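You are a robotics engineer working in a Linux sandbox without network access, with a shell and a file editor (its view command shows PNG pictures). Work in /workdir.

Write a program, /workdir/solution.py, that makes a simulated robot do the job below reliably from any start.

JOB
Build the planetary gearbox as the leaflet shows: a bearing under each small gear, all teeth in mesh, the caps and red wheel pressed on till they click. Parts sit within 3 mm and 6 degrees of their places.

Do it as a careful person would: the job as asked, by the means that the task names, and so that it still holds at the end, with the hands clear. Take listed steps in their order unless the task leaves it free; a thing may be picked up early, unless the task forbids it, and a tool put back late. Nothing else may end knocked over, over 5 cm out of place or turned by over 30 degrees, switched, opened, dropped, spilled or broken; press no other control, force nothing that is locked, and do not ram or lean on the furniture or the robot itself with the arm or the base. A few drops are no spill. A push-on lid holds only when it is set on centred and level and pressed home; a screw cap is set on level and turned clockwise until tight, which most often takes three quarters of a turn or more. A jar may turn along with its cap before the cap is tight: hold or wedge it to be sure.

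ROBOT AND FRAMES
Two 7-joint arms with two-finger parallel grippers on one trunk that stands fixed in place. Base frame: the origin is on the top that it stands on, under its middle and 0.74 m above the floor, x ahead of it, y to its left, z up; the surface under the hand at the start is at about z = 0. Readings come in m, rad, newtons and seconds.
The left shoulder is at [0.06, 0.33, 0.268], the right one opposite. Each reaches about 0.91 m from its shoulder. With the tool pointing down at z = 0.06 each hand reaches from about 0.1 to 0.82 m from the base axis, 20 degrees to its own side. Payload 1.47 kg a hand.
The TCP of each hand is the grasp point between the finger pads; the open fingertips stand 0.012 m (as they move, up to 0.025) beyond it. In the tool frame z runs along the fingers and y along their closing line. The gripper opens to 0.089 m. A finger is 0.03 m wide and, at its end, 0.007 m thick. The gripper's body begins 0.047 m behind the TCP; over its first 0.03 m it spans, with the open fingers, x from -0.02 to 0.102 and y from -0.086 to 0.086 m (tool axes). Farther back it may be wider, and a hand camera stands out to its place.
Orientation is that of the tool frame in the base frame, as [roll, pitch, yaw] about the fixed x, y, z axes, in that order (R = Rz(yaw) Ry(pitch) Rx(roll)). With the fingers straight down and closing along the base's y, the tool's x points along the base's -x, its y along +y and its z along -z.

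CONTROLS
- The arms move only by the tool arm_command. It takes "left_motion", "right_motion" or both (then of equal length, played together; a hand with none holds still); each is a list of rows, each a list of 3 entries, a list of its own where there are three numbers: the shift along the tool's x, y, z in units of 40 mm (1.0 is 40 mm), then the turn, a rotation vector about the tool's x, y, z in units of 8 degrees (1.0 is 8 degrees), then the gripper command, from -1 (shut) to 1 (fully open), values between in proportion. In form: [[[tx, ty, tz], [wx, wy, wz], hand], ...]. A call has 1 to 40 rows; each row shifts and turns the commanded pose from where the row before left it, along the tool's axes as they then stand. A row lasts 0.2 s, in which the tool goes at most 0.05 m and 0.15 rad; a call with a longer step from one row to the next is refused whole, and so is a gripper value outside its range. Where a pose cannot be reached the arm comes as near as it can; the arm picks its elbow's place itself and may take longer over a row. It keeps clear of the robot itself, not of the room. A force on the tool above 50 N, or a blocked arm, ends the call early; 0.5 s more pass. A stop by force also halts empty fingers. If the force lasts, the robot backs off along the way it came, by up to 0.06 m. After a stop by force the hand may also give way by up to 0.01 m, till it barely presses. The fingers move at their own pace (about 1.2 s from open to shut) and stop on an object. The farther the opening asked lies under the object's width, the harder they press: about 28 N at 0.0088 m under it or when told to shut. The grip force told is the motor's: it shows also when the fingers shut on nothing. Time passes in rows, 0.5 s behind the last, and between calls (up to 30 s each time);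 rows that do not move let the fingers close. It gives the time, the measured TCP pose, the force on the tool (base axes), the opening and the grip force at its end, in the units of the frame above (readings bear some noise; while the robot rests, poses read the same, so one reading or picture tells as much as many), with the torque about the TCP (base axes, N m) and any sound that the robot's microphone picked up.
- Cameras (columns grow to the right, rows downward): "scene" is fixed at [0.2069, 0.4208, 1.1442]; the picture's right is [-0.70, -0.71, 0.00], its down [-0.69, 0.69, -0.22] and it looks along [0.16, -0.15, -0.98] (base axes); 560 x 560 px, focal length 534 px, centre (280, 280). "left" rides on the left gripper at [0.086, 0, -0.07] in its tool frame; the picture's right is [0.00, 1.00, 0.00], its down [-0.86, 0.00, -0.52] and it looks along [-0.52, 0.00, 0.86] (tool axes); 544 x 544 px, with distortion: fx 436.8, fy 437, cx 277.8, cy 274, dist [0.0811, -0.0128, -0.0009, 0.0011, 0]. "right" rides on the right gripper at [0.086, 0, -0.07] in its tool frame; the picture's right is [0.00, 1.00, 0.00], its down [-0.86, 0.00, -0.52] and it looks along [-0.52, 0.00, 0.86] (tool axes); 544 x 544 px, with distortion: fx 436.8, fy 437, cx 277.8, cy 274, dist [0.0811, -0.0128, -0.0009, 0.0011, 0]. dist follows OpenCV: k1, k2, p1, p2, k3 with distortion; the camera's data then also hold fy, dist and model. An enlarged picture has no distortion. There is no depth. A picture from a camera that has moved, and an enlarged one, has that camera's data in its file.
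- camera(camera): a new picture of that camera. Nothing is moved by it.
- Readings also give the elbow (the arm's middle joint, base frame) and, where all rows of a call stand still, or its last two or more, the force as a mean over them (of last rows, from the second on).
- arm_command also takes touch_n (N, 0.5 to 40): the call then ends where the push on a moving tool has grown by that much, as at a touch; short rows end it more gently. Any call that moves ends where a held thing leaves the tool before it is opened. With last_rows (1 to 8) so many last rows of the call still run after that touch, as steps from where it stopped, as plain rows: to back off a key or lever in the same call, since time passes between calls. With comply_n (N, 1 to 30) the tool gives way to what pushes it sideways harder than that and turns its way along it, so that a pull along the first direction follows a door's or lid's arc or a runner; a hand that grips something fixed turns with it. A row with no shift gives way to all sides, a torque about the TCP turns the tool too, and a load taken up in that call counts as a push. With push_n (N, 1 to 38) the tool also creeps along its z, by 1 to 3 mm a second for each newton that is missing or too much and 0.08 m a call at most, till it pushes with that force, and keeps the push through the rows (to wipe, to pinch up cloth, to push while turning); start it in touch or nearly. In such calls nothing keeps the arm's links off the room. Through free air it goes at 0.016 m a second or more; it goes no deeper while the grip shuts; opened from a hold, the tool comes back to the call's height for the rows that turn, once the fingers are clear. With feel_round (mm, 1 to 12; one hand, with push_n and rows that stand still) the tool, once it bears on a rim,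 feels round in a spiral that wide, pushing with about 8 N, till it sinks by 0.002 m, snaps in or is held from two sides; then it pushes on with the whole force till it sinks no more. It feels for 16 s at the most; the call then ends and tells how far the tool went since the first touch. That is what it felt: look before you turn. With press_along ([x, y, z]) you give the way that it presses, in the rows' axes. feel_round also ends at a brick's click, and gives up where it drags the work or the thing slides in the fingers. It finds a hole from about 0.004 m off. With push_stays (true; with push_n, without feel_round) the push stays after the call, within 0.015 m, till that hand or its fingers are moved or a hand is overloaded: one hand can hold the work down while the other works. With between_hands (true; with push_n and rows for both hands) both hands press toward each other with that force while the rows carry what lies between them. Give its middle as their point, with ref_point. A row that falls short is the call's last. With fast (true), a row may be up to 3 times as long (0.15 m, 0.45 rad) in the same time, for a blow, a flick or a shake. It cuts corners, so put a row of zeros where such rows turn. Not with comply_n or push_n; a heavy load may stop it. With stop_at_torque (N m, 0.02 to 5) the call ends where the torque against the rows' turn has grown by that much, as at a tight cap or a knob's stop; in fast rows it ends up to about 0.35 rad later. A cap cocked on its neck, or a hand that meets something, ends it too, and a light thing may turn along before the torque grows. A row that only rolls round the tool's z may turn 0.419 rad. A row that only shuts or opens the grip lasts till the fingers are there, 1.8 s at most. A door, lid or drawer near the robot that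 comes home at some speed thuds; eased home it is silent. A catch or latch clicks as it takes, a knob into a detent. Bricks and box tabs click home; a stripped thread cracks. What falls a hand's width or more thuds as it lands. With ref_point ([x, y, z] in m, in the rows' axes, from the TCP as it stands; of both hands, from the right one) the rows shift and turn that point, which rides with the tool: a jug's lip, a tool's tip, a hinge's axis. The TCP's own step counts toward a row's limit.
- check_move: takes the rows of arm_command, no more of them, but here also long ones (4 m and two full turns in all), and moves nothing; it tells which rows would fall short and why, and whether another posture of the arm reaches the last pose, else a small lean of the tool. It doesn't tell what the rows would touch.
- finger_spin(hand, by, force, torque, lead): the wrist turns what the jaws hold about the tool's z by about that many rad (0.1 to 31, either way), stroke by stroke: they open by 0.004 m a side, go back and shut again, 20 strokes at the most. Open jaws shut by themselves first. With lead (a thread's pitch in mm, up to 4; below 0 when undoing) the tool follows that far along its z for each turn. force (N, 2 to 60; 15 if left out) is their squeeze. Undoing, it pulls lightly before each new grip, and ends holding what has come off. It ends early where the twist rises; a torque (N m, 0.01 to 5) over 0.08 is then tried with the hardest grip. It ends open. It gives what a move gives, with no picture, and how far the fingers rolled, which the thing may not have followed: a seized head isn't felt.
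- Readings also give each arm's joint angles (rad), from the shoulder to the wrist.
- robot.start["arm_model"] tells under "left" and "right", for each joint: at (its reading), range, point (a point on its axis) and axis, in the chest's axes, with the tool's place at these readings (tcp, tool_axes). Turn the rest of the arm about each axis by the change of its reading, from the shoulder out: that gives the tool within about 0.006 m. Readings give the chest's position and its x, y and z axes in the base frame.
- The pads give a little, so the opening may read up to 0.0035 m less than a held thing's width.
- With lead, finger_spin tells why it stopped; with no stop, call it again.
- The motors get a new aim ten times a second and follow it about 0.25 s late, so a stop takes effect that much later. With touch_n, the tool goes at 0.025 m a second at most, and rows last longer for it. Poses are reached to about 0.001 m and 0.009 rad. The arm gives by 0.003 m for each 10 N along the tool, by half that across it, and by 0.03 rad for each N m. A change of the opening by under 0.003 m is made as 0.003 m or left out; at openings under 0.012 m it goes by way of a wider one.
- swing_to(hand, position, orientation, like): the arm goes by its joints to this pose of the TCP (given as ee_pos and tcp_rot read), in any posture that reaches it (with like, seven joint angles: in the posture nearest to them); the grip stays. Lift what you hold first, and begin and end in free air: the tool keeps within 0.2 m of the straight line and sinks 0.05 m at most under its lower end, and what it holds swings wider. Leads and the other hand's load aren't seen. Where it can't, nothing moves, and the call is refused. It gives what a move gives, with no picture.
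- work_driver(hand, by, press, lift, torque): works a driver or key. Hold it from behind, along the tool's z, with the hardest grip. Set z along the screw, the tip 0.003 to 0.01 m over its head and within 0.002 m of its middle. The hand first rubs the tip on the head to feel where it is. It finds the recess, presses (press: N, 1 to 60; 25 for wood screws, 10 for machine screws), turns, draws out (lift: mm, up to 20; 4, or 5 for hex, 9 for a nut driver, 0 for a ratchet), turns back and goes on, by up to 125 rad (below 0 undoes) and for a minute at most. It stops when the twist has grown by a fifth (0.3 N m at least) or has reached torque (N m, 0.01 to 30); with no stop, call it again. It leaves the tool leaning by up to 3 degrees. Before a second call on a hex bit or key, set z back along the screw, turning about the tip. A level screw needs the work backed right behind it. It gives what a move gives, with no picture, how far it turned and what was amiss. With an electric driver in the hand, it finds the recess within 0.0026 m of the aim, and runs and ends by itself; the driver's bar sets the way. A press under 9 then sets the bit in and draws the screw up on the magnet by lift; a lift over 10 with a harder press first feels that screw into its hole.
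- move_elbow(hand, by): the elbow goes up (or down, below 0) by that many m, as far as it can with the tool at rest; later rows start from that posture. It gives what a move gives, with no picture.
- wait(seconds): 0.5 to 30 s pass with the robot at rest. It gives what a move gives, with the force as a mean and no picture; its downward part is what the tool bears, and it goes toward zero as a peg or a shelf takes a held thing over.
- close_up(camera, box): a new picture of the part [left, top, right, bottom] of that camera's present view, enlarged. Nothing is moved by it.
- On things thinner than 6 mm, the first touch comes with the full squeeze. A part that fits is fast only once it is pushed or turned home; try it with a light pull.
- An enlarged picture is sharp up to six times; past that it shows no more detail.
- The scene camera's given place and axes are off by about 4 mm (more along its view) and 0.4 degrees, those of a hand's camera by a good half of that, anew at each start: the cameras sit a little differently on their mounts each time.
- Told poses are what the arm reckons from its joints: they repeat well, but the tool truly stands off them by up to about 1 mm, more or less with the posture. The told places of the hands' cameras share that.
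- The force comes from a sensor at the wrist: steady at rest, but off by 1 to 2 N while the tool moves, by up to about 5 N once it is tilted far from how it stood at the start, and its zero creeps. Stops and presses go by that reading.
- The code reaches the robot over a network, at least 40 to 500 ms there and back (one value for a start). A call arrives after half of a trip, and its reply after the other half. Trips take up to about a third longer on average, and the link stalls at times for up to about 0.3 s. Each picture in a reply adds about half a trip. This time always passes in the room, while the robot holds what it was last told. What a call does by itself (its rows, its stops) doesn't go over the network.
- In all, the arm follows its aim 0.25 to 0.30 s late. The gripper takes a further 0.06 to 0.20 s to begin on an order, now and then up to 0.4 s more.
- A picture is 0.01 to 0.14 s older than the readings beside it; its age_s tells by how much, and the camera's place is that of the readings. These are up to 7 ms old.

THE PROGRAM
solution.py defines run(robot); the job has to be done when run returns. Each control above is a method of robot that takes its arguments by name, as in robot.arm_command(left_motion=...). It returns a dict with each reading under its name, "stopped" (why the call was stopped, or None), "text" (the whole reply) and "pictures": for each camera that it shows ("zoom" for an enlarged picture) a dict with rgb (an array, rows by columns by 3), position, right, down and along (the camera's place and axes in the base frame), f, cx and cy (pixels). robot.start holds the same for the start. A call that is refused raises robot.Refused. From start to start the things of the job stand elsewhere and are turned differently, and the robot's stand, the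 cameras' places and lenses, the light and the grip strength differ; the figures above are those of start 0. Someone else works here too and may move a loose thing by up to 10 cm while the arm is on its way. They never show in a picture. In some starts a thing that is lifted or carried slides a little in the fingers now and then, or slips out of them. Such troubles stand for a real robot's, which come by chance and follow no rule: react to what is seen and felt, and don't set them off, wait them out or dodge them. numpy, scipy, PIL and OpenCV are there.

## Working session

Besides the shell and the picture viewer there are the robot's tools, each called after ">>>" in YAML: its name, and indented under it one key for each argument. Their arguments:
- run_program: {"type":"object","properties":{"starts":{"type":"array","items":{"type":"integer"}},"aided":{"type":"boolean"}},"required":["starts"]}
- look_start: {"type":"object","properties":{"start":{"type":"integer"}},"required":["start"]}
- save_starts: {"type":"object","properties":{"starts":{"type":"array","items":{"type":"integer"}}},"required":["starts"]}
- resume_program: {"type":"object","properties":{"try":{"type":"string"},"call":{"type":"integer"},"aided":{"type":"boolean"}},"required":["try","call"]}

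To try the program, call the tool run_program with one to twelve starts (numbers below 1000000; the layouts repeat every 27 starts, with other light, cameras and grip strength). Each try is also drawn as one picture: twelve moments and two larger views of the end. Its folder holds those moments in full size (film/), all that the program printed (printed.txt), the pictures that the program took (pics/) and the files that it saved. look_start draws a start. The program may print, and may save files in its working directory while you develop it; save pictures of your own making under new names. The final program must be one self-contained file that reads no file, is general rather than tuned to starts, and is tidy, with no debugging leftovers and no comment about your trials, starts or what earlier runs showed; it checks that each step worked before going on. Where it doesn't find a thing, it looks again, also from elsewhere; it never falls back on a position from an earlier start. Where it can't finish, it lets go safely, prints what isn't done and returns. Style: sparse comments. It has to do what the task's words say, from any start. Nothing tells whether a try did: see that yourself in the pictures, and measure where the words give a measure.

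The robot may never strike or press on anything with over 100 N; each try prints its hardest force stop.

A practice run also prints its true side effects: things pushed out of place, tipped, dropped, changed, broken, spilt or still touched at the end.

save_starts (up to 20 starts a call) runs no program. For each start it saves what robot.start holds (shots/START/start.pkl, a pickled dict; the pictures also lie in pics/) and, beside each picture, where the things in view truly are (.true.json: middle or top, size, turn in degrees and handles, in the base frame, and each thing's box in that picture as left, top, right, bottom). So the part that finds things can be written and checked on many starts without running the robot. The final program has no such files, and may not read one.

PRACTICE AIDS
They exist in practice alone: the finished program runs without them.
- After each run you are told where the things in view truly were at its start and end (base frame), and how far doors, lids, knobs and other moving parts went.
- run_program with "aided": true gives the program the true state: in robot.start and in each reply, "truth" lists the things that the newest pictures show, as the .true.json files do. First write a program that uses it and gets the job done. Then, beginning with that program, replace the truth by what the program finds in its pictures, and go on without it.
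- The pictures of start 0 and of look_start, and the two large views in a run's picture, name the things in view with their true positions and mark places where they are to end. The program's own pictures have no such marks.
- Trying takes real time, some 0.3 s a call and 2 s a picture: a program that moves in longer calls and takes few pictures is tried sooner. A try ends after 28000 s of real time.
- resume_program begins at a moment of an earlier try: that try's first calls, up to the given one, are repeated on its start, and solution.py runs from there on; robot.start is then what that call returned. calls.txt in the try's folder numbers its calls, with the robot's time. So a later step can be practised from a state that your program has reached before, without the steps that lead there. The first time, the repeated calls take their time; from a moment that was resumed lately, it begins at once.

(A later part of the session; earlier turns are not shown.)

```bash
cd /workdir; grep -n "TROUBLE\|BUG\|STOP\|LOST\|REFUSED" runs/018_start*/log.txt | cut -c14-170; python tmp/an.py 018
```

```text
t111/log.txt:127:[288 530s p83] TROUBLE the spacer is not between the fingers
t111/log.txt:130:[292 535s p84] TROUBLE the spacer is no longer there
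t112/log.txt:164:[329 652s p101] STOP arm_command stopped in row 10 (left hand): the held thing left the tool; the commanded pose is now the measured one
t112/log.txt:165:[329 652s p101] TROUBLE the cap has slipped out
t112/log.txt:166:[329 652s p101] LOST cap [189.50,-42.80,121.30]
t112/log.txt:212:[447 894s p129] TROUBLE the cap lies otherwise than it seemed
t112/log.txt:216:[451 900s p131] TROUBLE what looked like a cap is none
t112/log.txt:221:[460 916s p136] TROUBLE the cap lies otherwise than it seemed
t115/log.txt:89:[179 365s p60] TROUBLE the ring is not between the fingers
t115/log.txt:92:[183 371s p61] TROUBLE the ring is no longer there
t115/log.txt:185:[389 826s p111] REFUSED left [1.37,-0.65,0.03,2.79,0.02,1.00,-0.02] [2.18,-0.73,0.00,2.99,-0.41,1.26,2.47] [0.33,-0.33,0.02,2.04,0.01,1.43,2
t118/log.txt:121:[266 546s p81] TROUBLE the spacer is not between the fingers
t118/log.txt:124:[270 551s p82] TROUBLE the spacer is no longer there
t121/log.txt:50:[108 216s p35] TROUBLE the sun is no longer there
t121/log.txt:54:[118 236s p37] TROUBLE there is no room to take the sun
t121/log.txt:181:[378 758s p108] STOP arm_command stopped in row 10 (right hand): the held thing left the tool; the commanded pose is now the measured one
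t121/log.txt:182:[378 758s p108] TROUBLE the cap has slipped out
t121/log.txt:183:[378 758s p108] LOST cap [485.00,-437.70,105.30]
t121/log.txt:198:[415 841s p119] TROUBLE something lies on the bare place
t121/log.txt:202:[420 852s p120] TROUBLE something lies on the bare place
t121/log.txt:204:[422 858s p120] REFUSED right [-0.38,-0.41,-0.07,2.63,1.26,0.70,-1.69] [0.33,-0.11,0.00,2.68,-1.56,0.71,2.35] [-2.70,-0.25,-0.09,2.43,-0.02,
t121/log.txt:207:[427 870s p121] TROUBLE something lies on the bare place
t121/log.txt:221:[470 967s p131] TROUBLE the cap lies otherwise than it seemed
t121/log.txt:225:[474 972s p133] TROUBLE what looked like a cap is none
t121/log.txt:230:[483 993s p138] TROUBLE the cap lies otherwise than it seemed
t121/log.txt:234:[487 1002s p140] TROUBLE the cap lies otherwise than it seemed
t121/log.txt:238:[491 1008s p142] TROUBLE what looked like a cap is none
t121/log.txt:244:[503 1035s p149] TROUBLE what looked like a cap is none
t121/log.txt:249:[512 1059s p154] TROUBLE what looked like a cap is none
t121/log.txt:254:[521 1078s p159] TROUBLE the cap lies otherwise than it seemed
t121/log.txt:258:[525 1081s p161] TROUBLE the cap lies otherwise than it seemed
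t121/log.txt:262:[529 1086s p163] TROUBLE what looked like a cap is none
t121/log.txt:267:[538 1107s p168] TROUBLE the cap lies otherwise than it seemed
t121/log.txt:271:[542 1114s p170] TROUBLE the cap lies otherwise than it seemed
t121/log.txt:275:[546 1120s p172] TROUBLE what looked like a cap is none
t121/log.txt:280:[555 1137s p177] TROUBLE what looked like a cap is none
t121/log.txt:285:[564 1155s p182] TROUBLE what looked like a cap is none
t121/log.txt:291:[576 1184s p189] TROUBLE the cap lies otherwise than it seemed
t121/log.txt:295:[580 1189s p191] TROUBLE what looked like a cap is none
t121/log.txt:300:[596 1228s p196] TROUBLE what looked like a cap is none
t121/log.txt:305:[610 1256s p201] TROUBLE what looked like a cap is none
t121/log.txt:310:[623 1284s p206] TROUBLE what looked like a cap is none
t121/log.txt:315:[637 1312s p211] TROUBLE what looked like a cap is none
t121/log.txt:320:[646 1330s p216] TROUBLE what looked like a cap is none
t121/log.txt:325:[659 1360s p221] TROUBLE what looked like a cap is none
t121/log.txt:330:[674 1394s p226] TROUBLE what looked like a cap is none
t121/log.txt:331:[674 1394s p226] TROUBLE final what looked like a cap is none
t122/log.txt:142:[305 641s p95] STOP arm_command stopped in row 7 (right hand): the held thing left the tool; the commanded pose is now the measured one
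t122/log.txt:143:[305 641s p95] TROUBLE the cap has slipped out
t122/log.txt:144:[305 641s p95] LOST cap [405.50,42.70,62.80]
t124/log.txt:131:[286 549s p84] TROUBLE the spacer is not between the fingers
t124/log.txt:134:[290 554s p85] TROUBLE the spacer is no longer there
t125/log.txt:179:[391 730s p107] TROUBLE there is no room to take the cap
t126/log.txt:95:[216 465s p67] TROUBLE the ring is not in its place
t126/log.txt:156:[336 732s p99] TROUBLE the cover does not go in
again          cap -0.04 0.61 0.97 | bea -0.39 -0.34 0.38 | pla -0.42 -0.01 5.51 | cov -0.62 9.07 18.76
base q         bea 0.74 0.84 0.92 | sun 0.81 0.86 0.91 | pla 0.79 0.86 0.93 | rin 0.77 0.81 0.90 | spa 0.74 0.84 0.90 | cov 0.77 0.82 0.88 | cap 0.70 0.83 0.91 | whe 0.80 0.84 0.89
base tilt      bea 0.05 0.22 0.67 | sun 0.07 0.25 0.56 | pla 0.02 0.21 0.51 | rin 0.16 0.37 0.76 | spa 0.08 0.39 1.24 | cov 0.01 0.50 0.87 | cap 0.10 0.48 2.10 | whe 0.17 0.34 0.98
base xy        bea 0.04 0.25 1.07 | sun 0.10 0.27 0.74 | pla 0.06 0.28 1.14 | rin 0.15 0.40 1.54 | spa 0.06 0.49 1.70 | cov 0.09 0.31 0.83 | cap 0.09 0.48 1.47 | whe 0.17 0.73 1.25
base z         bea -0.33 -0.06 0.28 | sun -0.24 -0.01 0.30 | pla -0.24 -0.07 0.23 | rin -0.35 -0.02 0.06 | spa -0.55 -0.01 0.21 | cov -0.46 -0.15 0.28 | cap -0.38 -0.04 0.38 | whe -0.07 0.04 0.19
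hand q         bea 0.86 0.91 0.94 | sun 0.71 0.81 0.86 | pla 0.75 0.82 0.92 | rin 0.81 0.89 0.94 | spa 0.79 0.86 0.94 | cov 0.61 0.93 0.97 | cap 0.73 0.86 0.95 | whe 0.83 0.91 0.97
hand yaw       sun 0.02 0.12 0.65 | pla 0.01 0.19 5.05 | rin 0.00 0.17 0.39
lowered        bea -0.83 -0.06 11.18 | sun -0.67 -0.08 0.25 | pla -0.62 0.07 5.91 | rin -0.26 0.01 1.96 | spa -0.62 0.06 0.94 | cov -0.54 0.07 18.96 | cap -0.33 0.74 7.77 | whe 0.79 1.25 1.67
meas q         bea 0.89 0.96 1.01 | sun 0.88 0.93 0.98 | pla 0.87 0.93 0.98 | rin 0.97 1.00 1.01 | spa 0.87 0.98 1.01 | cov 0.98 0.99 0.99 | cap 0.40 0.84 1.02 | whe 0.90 0.98 1.02
ray            bea -0.68 0.33 2.69 | sun -0.24 0.20 0.93 | pla -0.05 1.00 1.87 | rin -0.51 -0.07 0.31 | spa -1.07 0.36 1.07 | cov -0.71 0.04 1.99 | cap -12.49 0.81 6.12 | whe -0.62 0.17 0.71
seated q       bea 0.82 0.91 0.96 | sun 0.83 0.88 0.93 | pla 0.82 0.91 0.95 | rin 0.60 0.97 0.98 | spa 0.77 0.87 0.94 | cov 0.94 0.96 0.98 | cap 0.82 0.90 0.96 | whe 0.89 0.91 0.96
seated xy      bea 0.06 0.37 0.82 | sun 0.23 0.46 0.89 | pla 0.12 0.43 1.08 | rin 0.07 0.56 1.85 | spa 0.07 0.50 1.07 | cov 0.04 0.33 0.61 | cap 0.04 0.41 0.91 | whe 0.28 0.52 0.76
seated yaw     sun 0.00 0.11 0.32 | pla 0.00 0.20 2.22 | rin 0.02 0.09 5.58
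seated z       bea -0.43 0.06 0.37 | sun -0.23 0.07 0.43 | pla -0.36 -0.03 0.37 | rin -0.19 0.04 3.89 | spa -0.37 0.10 0.83 | cov -0.61 -0.26 0.08 | cap -0.04 0.79 1.29 | whe 0.95 1.24 1.68
```

```bash
cd /workdir; sed -n '/---- cap/,$p' runs/018_start121/log.txt | cut -c1-150 | tail -130 | head -90
```

```text
[421 855s p120] ---- cap 4
[422 858s p120] REFUSED right [-0.38,-0.41,-0.07,2.63,1.26,0.70,-1.69] [0.33,-0.11,0.00,2.68,-1.56,0.71,2.35] [-2.70,-0.25,-0.09,2.43,-0.02,0.96,0.01]
[425 864s p121] in hand [11.05,0.80,-5.80] [-0.08,3.99,-0.08] ray -11.86 q 0.87
[427 870s p121] set down 6.11 drop 13.41 lean 3.83
[427 870s p121] TROUBLE something lies on the bare place
[428 873s p121] ---- cap 5
[431 877s p122] in hand [11.13,0.80,-5.61] [-0.07,5.25,-0.07] ray -11.78 q 0.85
[433 884s p122] set down 5.57 drop 13.00 lean 9.08
[443 902s p124] measured cap [364.89,86.80,8.40] axis 140.67 lean 179.03 n 23 q 0.83
[443 902s p124] plan left [364.66,87.03,7.62] True pitch 0.00 lean 179.03
[447 912s p126] measured cap [365.27,86.32,8.85] axis -43.51 lean 179.07 n 4 q 0.74
[450 920s p126] closed 18.10 [0.32,0.32,-0.64] [-0.40,-0.10,0.00]
[458 938s p127] in hand [-1.44,-1.03,0.15] [-0.15,-1.29,0.01] ray 1.16 q 0.83
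[460 945s p127] set down -1.61 drop 0.00 lean 120.48
[463 950s p127] ---- cap 6
[466 957s p129] measured cap [327.72,152.68,13.80] axis -137.81 lean 47.90 n 23 q 0.66
[466 957s p129] plan left [328.83,153.00,11.07] True pitch 0.00 lean 47.90
[470 967s p131] measured cap [329.88,153.79,9.00] axis 85.62 lean 8.73 n 5 q 0.64
[470 967s p131] TROUBLE the cap lies otherwise than it seemed
[470 967s p131] ---- cap 7
[470 967s p131] plan left [330.06,153.96,8.54] False pitch 8.73 lean 8.73
[474 972s p133] measured cap [330.62,153.64,11.24] axis 39.02 lean 92.52 n 4 q 0.56
[474 972s p133] TROUBLE what looked like a cap is none
[474 972s p133] ---- cap 8
[479 980s p136] measured cap [330.24,153.61,8.63] axis 86.71 lean 34.67 n 23 q 0.68
[479 980s p136] plan left [329.47,153.40,10.52] True pitch 0.00 lean 34.67
[483 993s p138] measured cap [329.89,154.52,10.89] axis -130.02 lean 58.73 n 4 q 0.63
[483 993s p138] TROUBLE the cap lies otherwise than it seemed
[483 993s p138] ---- cap 9
[483 993s p138] plan left [329.89,154.62,11.08] True pitch 0.00 lean 58.73
[487 1002s p140] measured cap [330.21,153.98,8.39] axis 46.41 lean 11.62 n 5 q 0.62
[487 1002s p140] TROUBLE the cap lies otherwise than it seemed
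[487 1002s p140] ---- cap 10
[487 1002s p140] plan left [330.07,153.80,8.84] False pitch 11.62 lean 11.62
[491 1008s p142] measured cap [333.38,153.09,12.30] axis 125.97 lean 68.36 n 4 q 0.59
[491 1008s p142] TROUBLE what looked like a cap is none
[491 1008s p142] ---- cap 11
[496 1017s p145] measured cap [332.98,152.63,12.64] axis 127.10 lean 69.21 n 23 q 0.58
[499 1026s p147] measured cap [332.56,154.26,14.12] axis -14.29 lean 18.63 n 23 q 0.62
[499 1026s p147] plan left [332.56,154.26,14.12] False pitch 18.63 lean 18.63
[503 1035s p149] measured cap [329.39,154.00,9.75] axis 24.44 lean 84.83 n 4 q 0.47
[503 1035s p149] TROUBLE what looked like a cap is none
[503 1035s p149] ---- cap 12
[508 1048s p152] measured cap [329.43,156.58,9.68] axis -29.06 lean 72.77 n 23 q 0.62
[508 1048s p152] plan left [329.26,156.87,10.50] True pitch 0.00 lean 72.77
[512 1059s p154] measured cap [332.01,154.16,13.15] axis -39.27 lean 22.80 n 4 q 0.53
[512 1059s p154] TROUBLE what looked like a cap is none
[512 1059s p154] ---- cap 13
[517 1068s p157] measured cap [329.53,151.57,12.33] axis -120.80 lean 47.84 n 23 q 0.63
[517 1068s p157] plan left [329.36,152.08,11.06] True pitch 0.00 lean 47.84
[521 1078s p159] measured cap [328.31,152.04,11.21] axis -130.73 lean 64.72 n 4 q 0.59
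[521 1078s p159] TROUBLE the cap lies otherwise than it seemed
[521 1078s p159] ---- cap 14
[521 1078s p159] plan left [328.38,152.18,10.91] True pitch 0.00 lean 64.72
[525 1081s p161] measured cap [330.36,154.55,7.16] axis 51.78 lean 8.93 n 5 q 0.65
[525 1081s p161] TROUBLE the cap lies otherwise than it seemed
[525 1081s p161] ---- cap 15
[525 1081s p161] plan left [329.88,153.97,8.56] False pitch 8.93 lean 8.93
[529 1086s p163] measured cap [330.38,152.41,12.07] axis 29.91 lean 12.16 n 4 q 0.47
[529 1086s p163] TROUBLE what looked like a cap is none
[529 1086s p163] ---- cap 16
[534 1094s p166] measured cap [329.58,153.48,9.11] axis 82.22 lean 39.95 n 23 q 0.66
[534 1094s p166] plan left [328.88,153.47,10.81] True pitch 0.00 lean 39.95
[538 1107s p168] measured cap [329.74,154.64,10.85] axis -130.21 lean 58.77 n 4 q 0.64
[538 1107s p168] TROUBLE the cap lies otherwise than it seemed
[538 1107s p168] ---- cap 17
[538 1107s p168] plan left [329.76,154.75,11.08] True pitch 0.00 lean 58.77
[542 1114s p170] measured cap [330.03,154.17,7.90] axis 49.35 lean 10.24 n 4 q 0.63
[542 1114s p170] TROUBLE the cap lies otherwise than it seemed
[542 1114s p170] ---- cap 18
[542 1114s p170] plan left [329.77,153.85,8.70] False pitch 10.24 lean 10.24
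[546 1120s p172] measured cap [330.26,153.32,11.05] axis 33.58 lean 87.60 n 4 q 0.49
[546 1120s p172] TROUBLE what looked like a cap is none
[546 1120s p172] ---- cap 19
[551 1128s p175] measured cap [329.80,153.78,8.38] axis 28.94 lean 18.94 n 23 q 0.70
[551 1128s p175] plan left [329.58,153.37,9.50] False pitch 18.94 lean 18.94
[555 1137s p177] measured cap [330.48,153.65,11.39] axis 32.73 lean 89.56 n 4 q 0.51
[555 1137s p177] TROUBLE what looked like a cap is none
[555 1137s p177] ---- cap 20
[560 1144s p180] measured cap [330.15,153.65,8.41] axis 81.28 lean 21.71 n 23 q 0.70
[560 1144s p180] plan left [329.69,153.36,9.71] False pitch 21.71 lean 21.71
[564 1155s p182] measured cap [327.50,150.86,6.38] axis -129.55 lean 56.46 n 4 q 0.53
[564 1155s p182] TROUBLE what looked like a cap is none
[564 1155s p182] ---- cap 21
[569 1166s p185] measured cap [328.98,153.00,10.00] axis -120.22 lean 48.63 n 23 q 0.59
[572 1175s p187] measured cap [329.82,152.89,9.07] axis -138.68 lean 48.58 n 23 q 0.65
[572 1175s p187] plan left [328.96,152.90,11.08] True pitch 0.00 lean 48.58
[576 1184s p189] measured cap [329.99,153.76,8.75] axis 83.46 lean 11.87 n 5 q 0.63
[576 1184s p189] TROUBLE the cap lies otherwise than it seemed
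[576 1184s p189] ---- cap 22
```

```bash
cd /workdir; cat tmp/v1.py; cat tmp/t32.py; cat dev/insp.py; sed -n 178,207p runs/018_start121/log.txt | cut -c1-150; R=018 python tmp/v1.py 121:129 121:131 121:133 121:136 121:138 121:145 121:124 112:129 112:131
```

```text
exec(open('dev/insp.py').read())
ims=[]
for a in sys.argv[1:]:
    s,n=a.split(':'); p=pic(s if '_' in s else f'{__import__("os").environ["R"]}_start{s}',int(n)); im=cv2.resize(np.ascontiguousarray(p['rgb']),(380,380),interpolation=cv2.INTER_AREA)
    cv2.putText(im,a,(5,20),0,.6,(255,255,0),2); ims.append(im)
show(ims,4)
exec(open('dev/state.py').read())
def mount(run,p):
    s=pickle.load(open(sorted(glob.glob(f'runs/{run}/t*.pkl'))[-1],'rb')); l=p['last']
    i=int(np.argmin([norm(np.array(l[h+'_ee_pos'])-p['position']) for h in HANDS])); return s['arms'][i][2], s['wood'][HANDS[i]]
ims=[]
for a in sys.argv[1:]:
    run,n,kind,*ob=a.split(':'); run='015_start'+run if len(run)<4 else run; n=int(n)
    p0,p=pic(run,n-1),pic(run,n); m,wood=mount(run,p); w,v=View(p0,m),View(p,m); t0=time.time()
    masks=colour_masks(log_colours(w.rgb,1)-wood); clear=np.ones(w.rgb.shape[:2],bool)
    c=v.drop(v.size/2,.012)
    found=[t for t in spot_things(w,masks,clear,lambda k,pl:resting_poses(k,k==kind,bool(ob))) if t.kind==kind]
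    if not found: print(a,'not spotted'); continue
    th=min(found,key=lambda t:apart(t.middle,c)); th.unsure=True; t1=time.time()
    q,T=fit_loose(v,th,fingers(p))
    tr=min(p['truth'],key=lambda t:apart(t.get('centre',[9,9]),c)); print('   ',a,'truth',tr['centre'],tr.get('tilt'),'time',round(t1-t0,1),round(time.time()-t1,1),len(th.others))
    ims.append(cv2.resize(overlay(v,Thing(kind,T).shape,T),(380,380),interpolation=cv2.INTER_AREA))
show(ims,4)
import pickle,sys,time
exec(open('/workdir/solution.py').read().split("\nimport pickle, time")[0])
def log(*a): print(*a)
np.set_printoptions(linewidth=200,precision=2,suppress=True)
def pic(run,n): return pickle.load(open(f'/workdir/runs/{run}/p{n:03d}.pkl','rb'))
def overlay(v,form,T,screens=(),up=1):
    im=cv2.resize(v.rgb,None,fx=up,fy=up,interpolation=cv2.INTER_CUBIC)
    e=visible_edges(v,form,T,screens)
    for p in (v.project(apply(T,e[:,:3]))+.5)*up-.5: cv2.circle(im,tuple(np.rint(p*4).astype(int)),3,(0,255,0),-1,shift=2)
    return im
def show(ims,cols=3):
    ims=list(ims)
    while len(ims)%cols: ims.append(ims[0]*0)
    cv2.imwrite('/workdir/tmp/a.png',np.vstack([np.hstack(ims[i:i+cols]) for i in range(0,len(ims),cols)])[...,::-1])
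def tool_of(p):
    l=p['last']; h=min(HANDS,key=lambda h:norm(np.array(l[h+'_ee_pos'])-p['position']))
    return pose(l[h+'_ee_pos'],Rotation.from_euler('xyz',l[h+'_tcp_rot']).as_rotvec()),l[h+'_finger_gap']
def fingers(p):
    T,g=tool_of(p); return [(T,finger_boxes(g))]
[370 745s p106] plan right [484.56,-437.63,7.50] False pitch 0.00 lean 0.00
[374 748s p108] measured cap [484.98,-437.76,7.72] axis -94.31 lean 0.07 n 1 q 0.95
[377 756s p108] closed 17.70 [0.33,-0.12,-0.32] [0.00,-0.50,0.10]
[378 758s p108] STOP arm_command stopped in row 10 (right hand): the held thing left the tool; the commanded pose is now the measured one
[378 758s p108] TROUBLE the cap has slipped out
[378 758s p108] LOST cap [485.00,-437.70,105.30]
[379 761s p108] ---- cap 1
[384 766s p111] measured cap [508.57,-452.98,9.25] axis -71.90 lean 179.14 n 23 q 0.79
[384 766s p111] plan right [508.73,-453.63,7.61] True pitch 0.00 lean 179.14
[388 777s p113] measured cap [508.49,-453.15,8.04] axis -8.28 lean 179.00 n 1 q 0.79
[391 785s p113] closed 17.70 [0.06,-0.24,-0.77] [-0.30,-0.70,0.30]
[395 794s p114] in hand [-1.09,0.46,-0.16] [0.14,-1.45,-0.00] ray 0.67 q 0.81
[397 801s p114] set down -1.53 drop 0.00 lean 122.04
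[400 806s p114] ---- cap 2
[403 812s p116] measured cap [368.11,-361.42,12.54] axis 81.08 lean 50.26 n 23 q 0.66
[403 812s p116] plan right [368.27,-362.00,11.10] True pitch 0.00 lean 50.26
[407 822s p118] measured cap [368.52,-359.23,16.10] axis 81.31 lean 51.08 n 4 q 0.61
[410 830s p118] closed 17.30 [-0.31,-0.32,0.80] [-0.60,-0.70,1.10]
[413 836s p119] in hand [8.27,0.55,-3.42] [-0.12,-1.76,-0.14] ray -8.22 q 0.89
[415 841s p119] set down 6.40 drop 9.95 lean 1.77
[415 841s p119] TROUBLE something lies on the bare place
[416 844s p119] ---- cap 3
[418 846s p120] in hand [11.25,0.79,-6.46] [-0.08,1.58,-0.09] ray -12.49 q 0.85
[420 852s p120] set down 6.20 drop 14.31 lean 0.36
[420 852s p120] TROUBLE something lies on the bare place
[421 855s p120] ---- cap 4
[422 858s p120] REFUSED right [-0.38,-0.41,-0.07,2.63,1.26,0.70,-1.69] [0.33,-0.11,0.00,2.68,-1.56,0.71,2.35] [-2.70,-0.25,-0.09,2.43,-0.02,0.96,0.01]
[425 864s p121] in hand [11.05,0.80,-5.80] [-0.08,3.99,-0.08] ray -11.86 q 0.87
[427 870s p121] set down 6.11 drop 13.41 lean 3.83
[427 870s p121] TROUBLE something lies on the bare place
```

View /workdir/tmp/a.png

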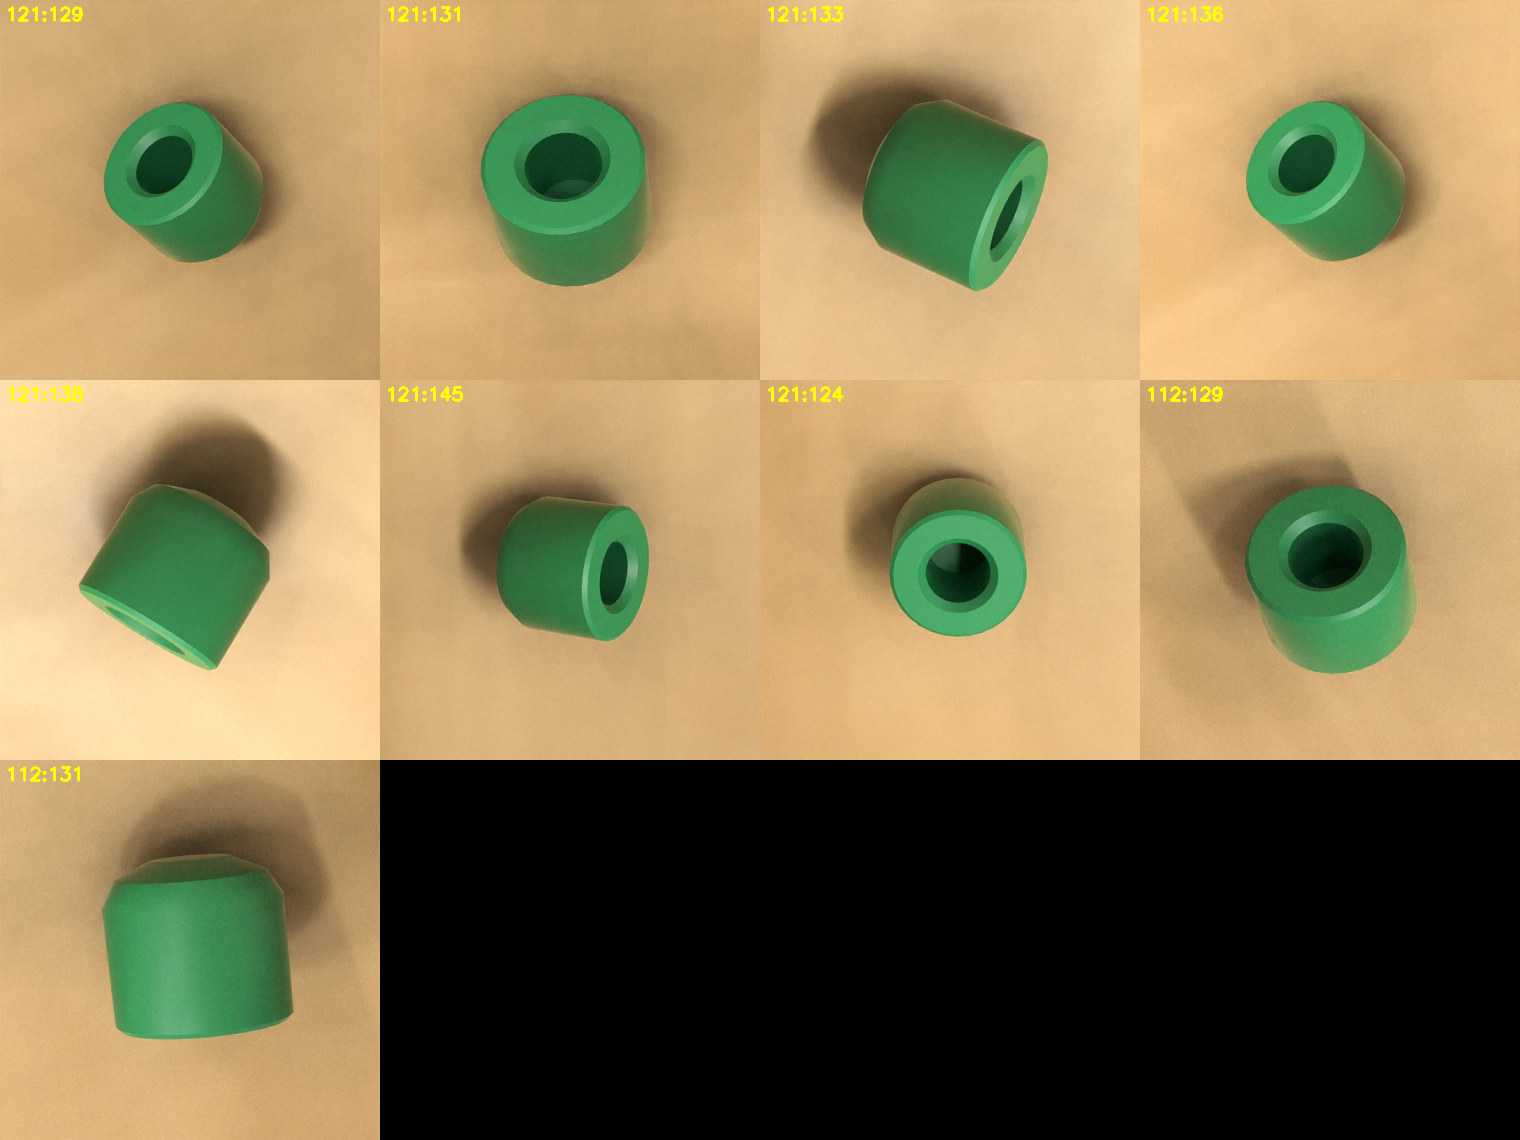

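```bash
cd /workdir; cat dev/p2_parts.py; cat dev/p4_views.py
```

```text
# ---------------------------------------------------------------- the parts

PLATE, PIN_TOP, POST_TOP = 12 * MM, 26.8 * MM, 60 * MM
PIN_ANGLES = np.array([90, 210, 330]) * DEG
PINS = np.vstack([np.zeros(3), 36 * MM * heading(PIN_ANGLES)])
POSTS = 60 * MM * np.array([[1, 1, 0], [-1, 1, 0], [-1, -1, 0], [1, -1, 0]])
GEAR_PITCH, RING_PITCH = 30 * DEG, 10 * DEG


def rim(r, z, at=(0, 0, 0), count=48):
    """Edge points of a circle (mm), each with its tangent."""
    a = (np.arange(count) + .5) * 2 * np.pi / count
    return np.hstack([(r * heading(a) + z * UP) * MM + at, heading(a + np.pi / 2)])


def stroke(a, b, count):
    a, b = np.array(a) * MM, np.array(b) * MM
    s = (np.arange(count)[:, None] + .5) / count
    return np.hstack([a + s * (b - a), np.tile(unit(b - a), (count, 1))])


def around(edges, times):
    """The edges and their mirror images, repeated round the axis."""
    edges = np.vstack([edges, edges * [1, -1, 1, 1, -1, 1]])
    turns = [flat(0, 0, 0, 2 * np.pi * i / times)[:3, :3] for i in range(times)]
    return np.vstack([(edges.reshape(-1, 3) @ R.T).reshape(-1, 6) for R in turns])


def chain(corners, z, count):
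    return np.vstack([stroke((*a, z), (*b, z), count) for a, b in zip(corners, corners[1:])])


def drum(r, low, high, at=(0, 0, 0), bore=0.):
    return [at[0], at[1], r * MM, low * MM, high * MM, bore * MM]


@dataclass
class Shape:
    """Edges to fit, drums that hide them, and the drums whose sides show as lines."""
    edges: np.ndarray
    drums: np.ndarray
    sides: np.ndarray

    @property
    def radius(self):
        return (norm(self.drums[:, :2]) + self.drums[:, 2]).max()

    @property
    def height(self):
        return self.drums[:, 4].max()


def shape(edges, drums, sides=()):
    drums = np.array(drums)
    return Shape(np.vstack(edges), drums, drums[list(sides)])


def gear_teeth(z=14):
    return around(chain([(14.2, 1.87), (15.6, 2.1), (17, 2.08), (18.3, 1.65), (19.2, 1.21)], z, 2), 12)


def gear_drums(bore):
    teeth = [drum(2.1, 0, 14, r * MM * heading(a)) for a in np.arange(12) * GEAR_PITCH for r in (15.5, 18.3)]
    return [drum(14.2, 0, 14, bore=bore)] + teeth


def base_shape():
    edges, studs = [around(np.vstack([stroke((75, 0, 11), (75, 62, 11), 10), stroke((74, 0, 12), (74, 62, 12), 3)]), 4)], []
    for p in PINS:
        edges += [rim(2.8, 26.8, p, 16), rim(3.8, 25.4, p, 16), rim(5.4, 13.9, p, 16)]
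        studs.append(drum(3.8, 14, 25.4, p))
    for p in POSTS:
        edges += [rim(3, 60, p, 24), rim(4, 58.6, p, 24)]
        studs.append(drum(4, 12, 58.6, p))
    plate = [drum(17, 0, 11, p * MM) for p in grid(span(58, 19.3), span(58, 19.3))]
    return shape(edges, studs + plate, range(8))


def cover_shape():
    diagonal = heading(45 * DEG)
    spokes = [stroke(a * diagonal + (4.3, -4.3, 8), b * diagonal + (4.3, -4.3, 8), n)
              for a, b, n in ((15, 28, 3), (43, 74, 8))]
    circles = [rim(41.05, 8, count=80), rim(30.9, 8, count=64), rim(14.1, 8, count=32)]
    circles += [rim(10.05, 8, p, 24) for p in POSTS]
    circles = np.vstack(circles)
    circles = circles[(abs(abs(circles[:, 0]) - abs(circles[:, 1])) > 9.5 * MM) | (norm(circles[:, :2]) > 85 * MM)]
    holes = [rim(6.6, 8, count=32)] + [rim(4.43, 8, p, 24) for p in POSTS]
    drums = [drum(41, 0, 8, bore=31), drum(14, 0, 8, bore=6.6)] + [drum(10, 0, 8, p, 4.4) for p in POSTS]
    drums += [drum(6.2, 0, 8, r * MM * unit(p)) for p in POSTS for r in np.arange(18, 74, 6)]
    return shape([circles, around(np.vstack(spokes), 4), *holes], drums)


def ring_shape():
    flanks = np.vstack([stroke((52.87, 1.23, 15.8), (57.22, 3.64, 15.8), 3),
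                        stroke((57.22, 3.9, 15.8), (57.15, 4.7, 15.8), 1)])
    teeth = [drum(2, 0, 16, 54.6 * MM * heading(a)) for a in np.arange(36) * RING_PITCH]
    return shape([rim(66, 15.8, count=140), rim(66, 0, count=70), around(flanks, 36)], [drum(66, 0, 16, bore=57.3)] + teeth)


def wheel_shape():
    a = np.arange(129) * np.pi / 64
    outline = list((16.4 + .58 * np.cos(16 * a))[:, None] * heading(a)[:, :2])
    return shape([chain(outline, 18, 1), chain(outline, 0, 1)], [drum(16.5, 0, 18)])


SHAPES = {
    'base': base_shape(),
    'bearing': shape([rim(10.98, 6.6), rim(10.56, 7), rim(9.42, 7), rim(5.69, 7), rim(4.36, 7), rim(3.95, 6.6), rim(10.98, .4)],
                     [drum(11, 0, 6.8, bore=4)]),
    'sun': shape([gear_teeth(), rim(10.22, 25), rim(11.44, 23.8), rim(11.44, 14), rim(4.8, 50), rim(5.99, 48.2), rim(5.99, 25)],
                 [drum(11.47, 14, 24), drum(6, 24, 48.4), drum(4.8, 48, 50)] + gear_drums(0), (0, 1)),
    'planet': shape([gear_teeth(), rim(11.08, 25), rim(11.46, 24.5), rim(11.46, 14), rim(5.43, 25), rim(4.94, 24.4)],
                    [drum(11.47, 14, 24.8, bore=4.9)] + gear_drums(4.9), (0,)),
    'ring': ring_shape(),
    'spacer': shape([rim(7.59, 29), rim(7.98, 28.53), rim(7.98, .3), rim(5.35, 29), rim(4.34, 27.93)],
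                    [drum(7.98, .3, 28.6, bore=4.4), drum(7.5, 0, 29, bore=5.4)], (0,)),
    'cover': cover_shape(),
    'cap': shape([rim(8.95, .95), rim(7.46, 15)], [drum(8.95, .9, 12.4), drum(7.4, 0, 15)], (0,)),
    'wheel': wheel_shape(),
    'mug': shape([rim(42, 95)], [drum(44, 0, 95)]),
}


GEAR_UNDERSIDE = [gear_teeth(0), rim(12.1, 0), rim(11.2, .9),
                  around(stroke((19.2, 1.21, 1), (19.2, 1.21, 13), 4), 12)]
UNDERSIDES = {
    'sun': GEAR_UNDERSIDE,
    'planet': GEAR_UNDERSIDE,
    'bearing': [rim(r, 0) for r in (10.56, 9.42, 5.69, 4.36)],
    'spacer': [rim(7.59, 0), rim(5.35, 0), rim(4.34, 1.07)],
    'cap': [rim(8.55, 0), rim(5.3, 0), rim(4.2, 1.1)],
}


@dataclass
class Kind:
    """pitch: the turn after which it looks the same. width and tips: how wide and how far down it is gripped."""
    count: int
    colour: str
    pitch: float = 0.
    width: float = 0.
    tips: float = 0.


KINDS = {
    'base': Kind(1, 'grey', 90 * DEG),
    'bearing': Kind(4, 'red', 0, .022, .001),
    'sun': Kind(1, 'yellow', GEAR_PITCH, .023, .0157),
    'planet': Kind(3, 'blue', GEAR_PITCH, .023, .0157),
    'ring': Kind(1, 'orange', RING_PITCH, .0155, .005),
    'spacer': Kind(4, 'black', 0, .016, .010),
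    'cover': Kind(1, 'white', 90 * DEG, .082, .0005),
    'cap': Kind(4, 'green', 0, .018, .0025),
    'wheel': Kind(1, 'red', 22.5 * DEG, .034, .003),
    'mug': Kind(0, 'green'),
}
GEARS, PRESSED, LARGE = ('sun', 'planet'), ('cap', 'wheel'), ('base', 'ring', 'cover')
REVERSIBLE = ('bearing', 'spacer')
FALLEN_LEANS = {'bearing': [90], 'sun': [112], 'planet': [90, 130, 180], 'spacer': [90], 'cap': [90, 180], 'wheel': [90, 180]}
RACK_HEIGHT, REST_HEIGHT = 12 * MM, 8 * MM
TIPPED = 25 * DEG


@dataclass(eq=False)
class Thing:
    """doubt: the size of a pixel (m) in the picture that placed it. others: further poses that would look much the same.
    unsure: it may have fallen, and has not been looked at closely since.
    """
    kind: str
    pose: np.ndarray
    doubt: float = 0.
    others: tuple = ()
    measured: bool = False
    unsure: bool = False

    @property
    def tipped(self):
        return lean_of(self.pose) > TIPPED

    @property
    def shape(self):
        form = SHAPES[self.kind]
        return replace(form, edges=np.vstack([form.edges, *UNDERSIDES.get(self.kind, ())])) if self.tipped else form

    @property
    def middle(self):
        return apply(self.pose, self.shape.height / 2 * UP)

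    @property
    def size(self):
        return np.hypot(self.shape.radius, self.shape.height / 2)

    @property
    def bottom(self):
        x, y, r, low, high, _ = self.shape.drums.T
        return min((apply(self.pose, np.c_[x, y, z])[:, 2] - r * np.sin(lean_of(self.pose))).min() for z in (low, high))


# ---------------------------------------------------------------- pictures

class View:
    """A picture with its camera; mount corrects the told place of a hand camera."""

    def __init__(self, picture, mount=np.eye(4)):
        told = pose(picture['position'])
        told[:3, :3] = Rotation.from_matrix(np.transpose([picture[k] for k in ('right', 'down', 'along')])).as_matrix()
        self.told, self.frame = told, told @ mount
        self.rgb = np.ascontiguousarray(picture['rgb'])
        self.f = picture['f']
        self.centre = np.array([picture['cx'], picture['cy']]) - .5
        self.bend = picture['dist'][:2] if picture.get('dist') is not None else (0, 0)
        self.size = np.array(self.rgb.shape[1::-1])

    @property
    def eye(self):
        return self.frame[:3, 3]

    def stretch(self, u):
        r2 = np.minimum((u * u).sum(-1, keepdims=True), 2)
        return 1 + r2 * (self.bend[0] + r2 * self.bend[1])

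    def project(self, points):
        q = (np.asarray(points) - self.eye) @ self.frame[:3, :3]
        u = q[..., :2] / np.maximum(q[..., 2:], 1e-3)
        return np.clip(u * self.stretch(u) * self.f + self.centre, -2e4, 2e4)

    def drop(self, pixels, z=0.):
        """Where the pixels' rays meet the level z."""
        u = v = (np.asarray(pixels, float) - self.centre) / self.f
        for _ in range(5):
            v = u / self.stretch(v)
        ray = np.concatenate([v, np.ones_like(v[..., :1])], -1) @ self.frame[:3, :3].T
        return self.eye + ray * (z - self.eye[2]) / np.minimum(ray[..., 2:], -1e-3)

    def inside(self, pixels, margin=0):
        return np.all((pixels >= margin) & (pixels <= self.size - 1 - margin), -1)

    def scale(self, point):
        """Pixels per metre at a point."""
        return self.f / max((point - self.eye) @ self.frame[:3, 2], .02)

    def lookup(self, image, pixels):
        i = np.clip(np.rint(pixels).astype(int), 0, self.size - 1)
        return image[i[..., 1], i[..., 0]]

    def tones(self, blur):
        return cv2.GaussianBlur(np.sqrt(self.rgb.astype(np.float32) + 4), (0, 0), blur)


def behind_drums(points, eye, drums, slack=.25 * MM):
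    """Which points the drums hide from the eye (all in the drums' frame)."""
    ray = unit(eye - points)[:, None]
    start = points[:, None, :2] - drums[:, :2]
    rise = np.where(abs(ray[..., 2]) < 1e-6, 1e-6, ray[..., 2])
    ends = np.stack([(drums[:, 3] + slack - points[:, 2:]) / rise, (drums[:, 4] - slack - points[:, 2:]) / rise])
    near, far = np.maximum(ends.min(0), 0), np.minimum(ends.max(0), norm(eye - points)[:, None])
    way = ray[..., :2]
    closest = np.clip(-(start * way).sum(-1) / np.maximum((way * way).sum(-1), 1e-9), near, far)
    least = norm(start + closest[..., None] * way)
    most = np.maximum(norm(start + near[..., None] * way), norm(start + far[..., None] * way))
    return ((far > near) & (least < drums[:, 2] - slack) & (most > drums[:, 5] + slack)).any(1)


def behind_boxes(points, eye, boxes):
    way = (eye - points)[:, None]
    way = np.where(abs(way) < 1e-9, 1e-9, way)
    ends = np.stack([(boxes[:, 0] - points[:, None]) / way, (boxes[:, 1] - points[:, None]) / way])
    return (np.maximum(ends.min(0).max(-1), 0) < np.minimum(ends.max(0).min(-1), 1)).any(1)


def hidden(points, eye, screens):
    """screens: pairs of a pose and the drums or boxes that stand there."""
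    out = np.zeros(len(points), bool)
    for T, solids in screens:
        test = behind_drums if solids.ndim == 2 else behind_boxes
        out |= test(apply(inverse(T), points), apply(inverse(T), eye), solids)
    return out


def visible_edges(view, form, T, screens):
    eye = apply(inverse(T), view.eye)
    edges = [form.edges]
    for x, y, r, low, high, _ in form.sides:
        away = apart(eye, (x, y))
        if away > 1.5 * r:
            for sign in (-1, 1):
                foot = (x, y, 0) + r * heading(np.arctan2(eye[1] - y, eye[0] - x) + sign * np.arccos(r / away))
                count = int(np.clip((high - low) / (1.5 * MM), 3, 20))
                edges.append(stroke((foot + low * UP) / MM, (foot + high * UP) / MM, count))
    edges = np.vstack(edges)
    points = apply(T, edges[:, :3])
    seen = view.inside(view.project(points), 4) & ~hidden(points, view.eye, [(T, form.drums), *screens])
    return edges[seen]


def edge_pixels(view, edges, T):
    """Where the edges fall in the picture, and their normals there."""
    at = view.project(apply(T, edges[:, :3]))
    along = unit(view.project(apply(T, edges[:, :3] + 1e-4 * edges[:, 3:])) - at)
    return at, along[:, ::-1] * [-1, 1]


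class Fit:
    """Lays a shape's edges on those of a picture.

    spread: how far the pose may be off, as shifts along and turns about the columns of axes.
    """

    def __init__(self, view, form, guess, spread, screens=(), axes=np.eye(3), pivot=None):
        self.view, self.form, self.guess, self.screens, self.axes = view, form, guess, screens, axes
        self.spread = np.array(spread, float)
        self.pivot = apply(guess, form.height / 2 * UP) if pivot is None else pivot
        self.scale = view.scale(self.pivot)
        self.tones = view.tones(.8)
        self.light = cv2.GaussianBlur((view.rgb.astype(np.float32) / 255) ** 2.2, (0, 0), .8)
        self.noise = max(np.median(norm(np.diff(self.tones, axis=1))), .012)

    def pose(self, change):
        return shifted(turned(self.guess, self.axes @ change[3:], self.pivot), self.axes @ change[:3])

    def slopes(self, edges, change):
        at, normal = edge_pixels(self.view, edges, self.pose(change))
        moved = [self.view.project(apply(self.pose(change + d), edges[:, :3])) for d in 1e-5 * np.eye(6)]
        return at, normal, (np.stack(moved, -1) - at[..., None]) / 1e-5

    def search(self, shifts, turns, step, keep):
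        """The best few of a grid of shifts and turns."""
        blur = max(.5 * step * self.scale, 1.)
        tones = self.view.tones(blur)
        gx, gy = (cv2.Sobel(tones, cv2.CV_32F, *d) * blur / 8 for d in ((1, 0), (0, 1)))
        tensor = np.stack([(gx * gx).sum(-1), 2 * (gx * gy).sum(-1), (gy * gy).sum(-1)], -1)
        found = []
        for turn in turns:
            change = np.r_[0, 0, 0, turn]
            edges = visible_edges(self.view, self.form, self.pose(change), self.screens)
            if len(edges) < 12:
                continue
            at, n, slope = self.slopes(edges[np.random.default_rng(0).permutation(len(edges))[:260]], change)
            t = self.view.lookup(tensor, at + np.einsum('pij,sj->spi', slope[..., :3], shifts))
            across = (t * np.c_[n[:, 0] ** 2, n[:, 0] * n[:, 1], n[:, 1] ** 2]).sum(-1)
            total = t[..., 0] + t[..., 2]
            score = ((2 * across - total).clip(0) / (total + 1e-9) * np.sqrt(total) / (np.sqrt(total) + .25)).mean(1)
            found += [(score[i], np.r_[shifts[i], turn]) for i in np.argsort(-score)[:30]]
        best = []
        for _, change in sorted(found, key=lambda f: -f[0]):
            reach = np.r_[1, 1, 1, [self.form.radius] * 3]
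            if len(best) < keep and all(norm((change - other) * reach) > 1.9 * step for other in best):
                best.append(change)
        return best

    def nearest_edges(self, at, normal, width):
        """For each point the offset of the likeliest edge along its normal, and a weight. Blur shifts no edge in linear light."""
        offsets = span(max(2.5 * width, 4), .5)
        where = (at[:, None] + offsets[:, None] * normal[:, None]).astype(np.float32)
        profiles = (cv2.remap(image, where[..., 0], where[..., 1], cv2.INTER_CUBIC, borderMode=cv2.BORDER_REPLICATE)
                    for image in (self.light, self.tones))
        rise, contrast = (norm(p[:, 2:] - p[:, :-2]) for p in profiles)
        before, mid, after, contrast = rise[:, :-2], rise[:, 1:-1], rise[:, 2:], contrast[:, 1:-1] ** 2
        place = offsets[2:-2] + .25 * (after - before) / np.maximum(2 * mid - before - after, 1e-9)
        worth = np.where((mid >= before) & (mid > after), contrast / (contrast + (3.5 * self.noise) ** 2), 0)
        worth = worth * np.exp(-.5 * (place / width) ** 2)
        rows, best = np.arange(len(at)), worth.argmax(1)
        return np.clip(place[rows, best], -3 * width, 3 * width), worth[rows, best]

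    def refine(self, change, width):
        """The nearest good pose, with the share of its edges that the picture bears out."""
        for i, w in enumerate(np.r_[np.geomspace(max(width * self.scale, 1.3), 1.3, 9), 1.3, 1.3, 1.3]):
            if i % 4 == 0:
                edges = visible_edges(self.view, self.form, self.pose(change), self.screens)
                if len(edges) < 12:
                    return 0., change
            at, normal, slope = self.slopes(edges, change)
            offset, weight = self.nearest_edges(at, normal, w)
            J = np.einsum('pij,pi->pj', slope, normal)
            trust = weight * min(1., 60 / len(edges)) / (.6 * w) ** 2
            stiffness = np.diag(self.spread ** -2.)
            change = change + np.linalg.solve((J.T * trust) @ J + stiffness, (J.T * trust) @ offset - stiffness @ change)
        return weight.mean(), change

    def solve(self, reach=(0, 0, 0), turns=((0, 0, 0),), step=.6 * MM, keep=3):
        starts = self.search(grid(*(span(r, step) for r in reach)), turns, step, keep)
        tries = [self.refine(change, .5 * step) for change in starts]
        quality, change = max(tries, key=lambda t: t[0], default=(0., np.zeros(6)))
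        return self.pose(change), quality


def yaws(half, step):
    return span(half, step)[:, None] * UP
```

```bash
cd /workdir; cat dev/p5_finding.py | sed -n '/^def resting_poses/,$p'; cat dev/state.py
```

```text
def resting_poses(kind, dropped=False, on_base=False):
    """The poses in which a thing usually stands, and those in which else it may lie or lean."""
    usual = {'bearing': RACK_HEIGHT, 'cover': REST_HEIGHT}.get(kind, 0)
    levels = [0] + [.012, .026, .04, .055] * (dropped and on_base)
    leans = [0] + ([20, 40, 60] + FALLEN_LEANS[kind] if dropped and kind not in LARGE else [])
    turns = np.arange(0, 90, 6) * DEG if kind in ('base', 'cover') else [0]
    lying = [flat(0, 0, 0, yaw) @ pose(turn=(0, lean * DEG, 0))
             for lean in leans for yaw in (np.arange(18) * 20 * DEG if lean % 180 else turns)]
    unusual = [raised(T, z - Thing(kind, T).bottom) for T in lying for z in levels] if dropped or kind == 'bearing' else []
    return [flat(0, 0, usual, yaw) for yaw in turns], unusual


def identify(view, blob, kind, likely, unlikely):
    """How well a thing of that kind covers the blob, and that thing, with the best few other poses of each lean."""
    matches = [match_blob(view, blob, kind, T) for T in likely + unlikely]
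    order = np.argsort([-overlap - .12 * (i < len(likely)) for i, (overlap, _) in enumerate(matches)])
    overlap, T = matches[order[0]]
    chosen = []
    for fit, other in (matches[i] for i in order):
        alike = [c for c in chosen if abs(lean_of(c) - lean_of(other)) < DEG]
        fresh = abs(other[2, 2]) > .999 or all(norm((c - other)[:3, 2]) > .1 for c in alike)
        if fit > .7 * overlap and fresh and len(alike) < (6 if lean_of(other) > 80 * DEG else 4):
            chosen.append(other)
    return overlap, Thing(kind, T, 1 / view.scale(T[:3, 3]) / max(overlap, .1) ** 2, tuple(chosen[1:]))


def spot_things(view, masks, clear, poses_of, dropped=None):
    """The things that show whole within the clear part of a picture; of the dropped kind, also those a little cut off."""
    found = []
    border = cv2.dilate((~clear).astype(np.uint8), np.ones((3, 3), np.uint8), borderValue=1) > 0
    for colour in sorted({kind.colour for kind in KINDS.values()}):
        mask = masks[colour].astype(np.uint8)
        if colour in ('grey', 'white', 'black', 'orange'):
            mask = cv2.morphologyEx(mask, cv2.MORPH_OPEN, np.ones((3, 3), np.uint8))
        count, labels, stats, middles = cv2.connectedComponentsWithStats(mask & clear)
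        for i in range(1, count):
            place = view.drop(middles[i], .01)
            size = stats[i, cv2.CC_STAT_AREA] / view.scale(place) ** 2
            if stats[i, cv2.CC_STAT_AREA] < 14 or size < (.002 if colour in ('grey', 'white', 'orange') else 6e-5):
                continue
            blob = (labels == i).astype(np.uint8)
            outline = max(cv2.findContours(blob, cv2.RETR_EXTERNAL, cv2.CHAIN_APPROX_NONE)[0], key=len)
            if colour not in ('white', 'orange'):
                cv2.drawContours(blob, [outline], -1, 1, -1)
            cut = view.lookup(border, outline[:, 0]).mean()
            whole = cut <= (.08 if size > .002 else .02)
            if not whole and not (dropped and colour == KINDS[dropped].colour and cut < .3):
                continue
            if colour == 'black' and masks['wood'][cv2.dilate(blob, np.ones((13, 13), np.uint8)) > blob].mean() < .5:
                continue
            overlap, thing = max((identify(view, blob, kind, *poses_of(kind, place)) for kind in KINDS
                                  if KINDS[kind].colour == colour), key=lambda m: m[0])
            if overlap > {'cover': .5, 'bearing': .5, 'ring': .55, 'base': .72}.get(thing.kind, .6):
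                found.append(thing if whole else replace(thing, doubt=1.))
    return found
exec(open('/workdir/dev/insp.py').read())
import glob
class _R: pass
def state(run,n):
    s=pickle.load(open(f'/workdir/runs/{run}/t{n}.pkl','rb')); r=_R(); r.start=pickle.load(open(f'/workdir/runs/{run}/start.pkl','rb'))
    T=Table.__new__(Table); T.robot=r; T.arms=[Arm(r,h) for h in HANDS]
    T.room=Room(s['leaflet'],{a.hand:a.chain for a in T.arms}); T.cells=apply(s['leaflet'],grid(*CELLS,[0])); T.bare=s['bare']; T.barred=[]; T.dropped=s['dropped']; T.wood=s['wood']
    b,T.built,T.loose=[[Thing(k,p) for k,p in xs] for xs in s['things']]; T.base=b[0]; T.random=np.random.default_rng(0)
    for a,(q,g,m,l) in zip(T.arms,s['arms']):
        a.mount=m; a.aim=a.chain.forward(q[None])[0][0]; a.reply=dict(a.reply); a.reply[a.hand+'_joint angles']=q
    T.stations={a.hand:T.plan_stations(a) for a in T.arms}; T.shoulders={a.hand:T.plan_shoulders(a) for a in T.arms}
    return T
def why(T,thing,pitches,step=5,slack=PICK_SLACK):
    for arm in T.arms:
        for p in pitches:
            hold=holds(thing.kind,p*DEG)[0]; hold.step=step*DEG; tools=hold.tools(thing.pose)
            q,f=arm.chain.solve(tools); q2,f2=arm.chain.solve([hover_over(t) for t in tools]); body=gripper_balls(hold.width+slack)
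            r,t,_=T.gaps(arm,q,body,T.things(thing)); r2,t2,_=T.gaps(arm,q2,body,T.things(thing)); fl=T.gaps(arm,q,body[body[:,2]<-.02],[])[2]
            ok=np.flatnonzero(f)
            if len(ok):
                o=ok[np.argsort(-np.minimum(np.minimum(r,t+.005),np.minimum(r2,t2+.005))[ok]+1*~f2[ok])[:3]]
                print(arm.hand,p,len(ok),(f&f2).sum(),' | '.join(f'yaw {yaw_of(tools[i])/DEG:.0f} room {r[i]/MM:.0f},{r2[i]/MM:.0f} th {t[i]/MM:.0f},{t2[i]/MM:.0f} fl {fl[i]/MM:.0f} {f2[i]}' for i in o))
```

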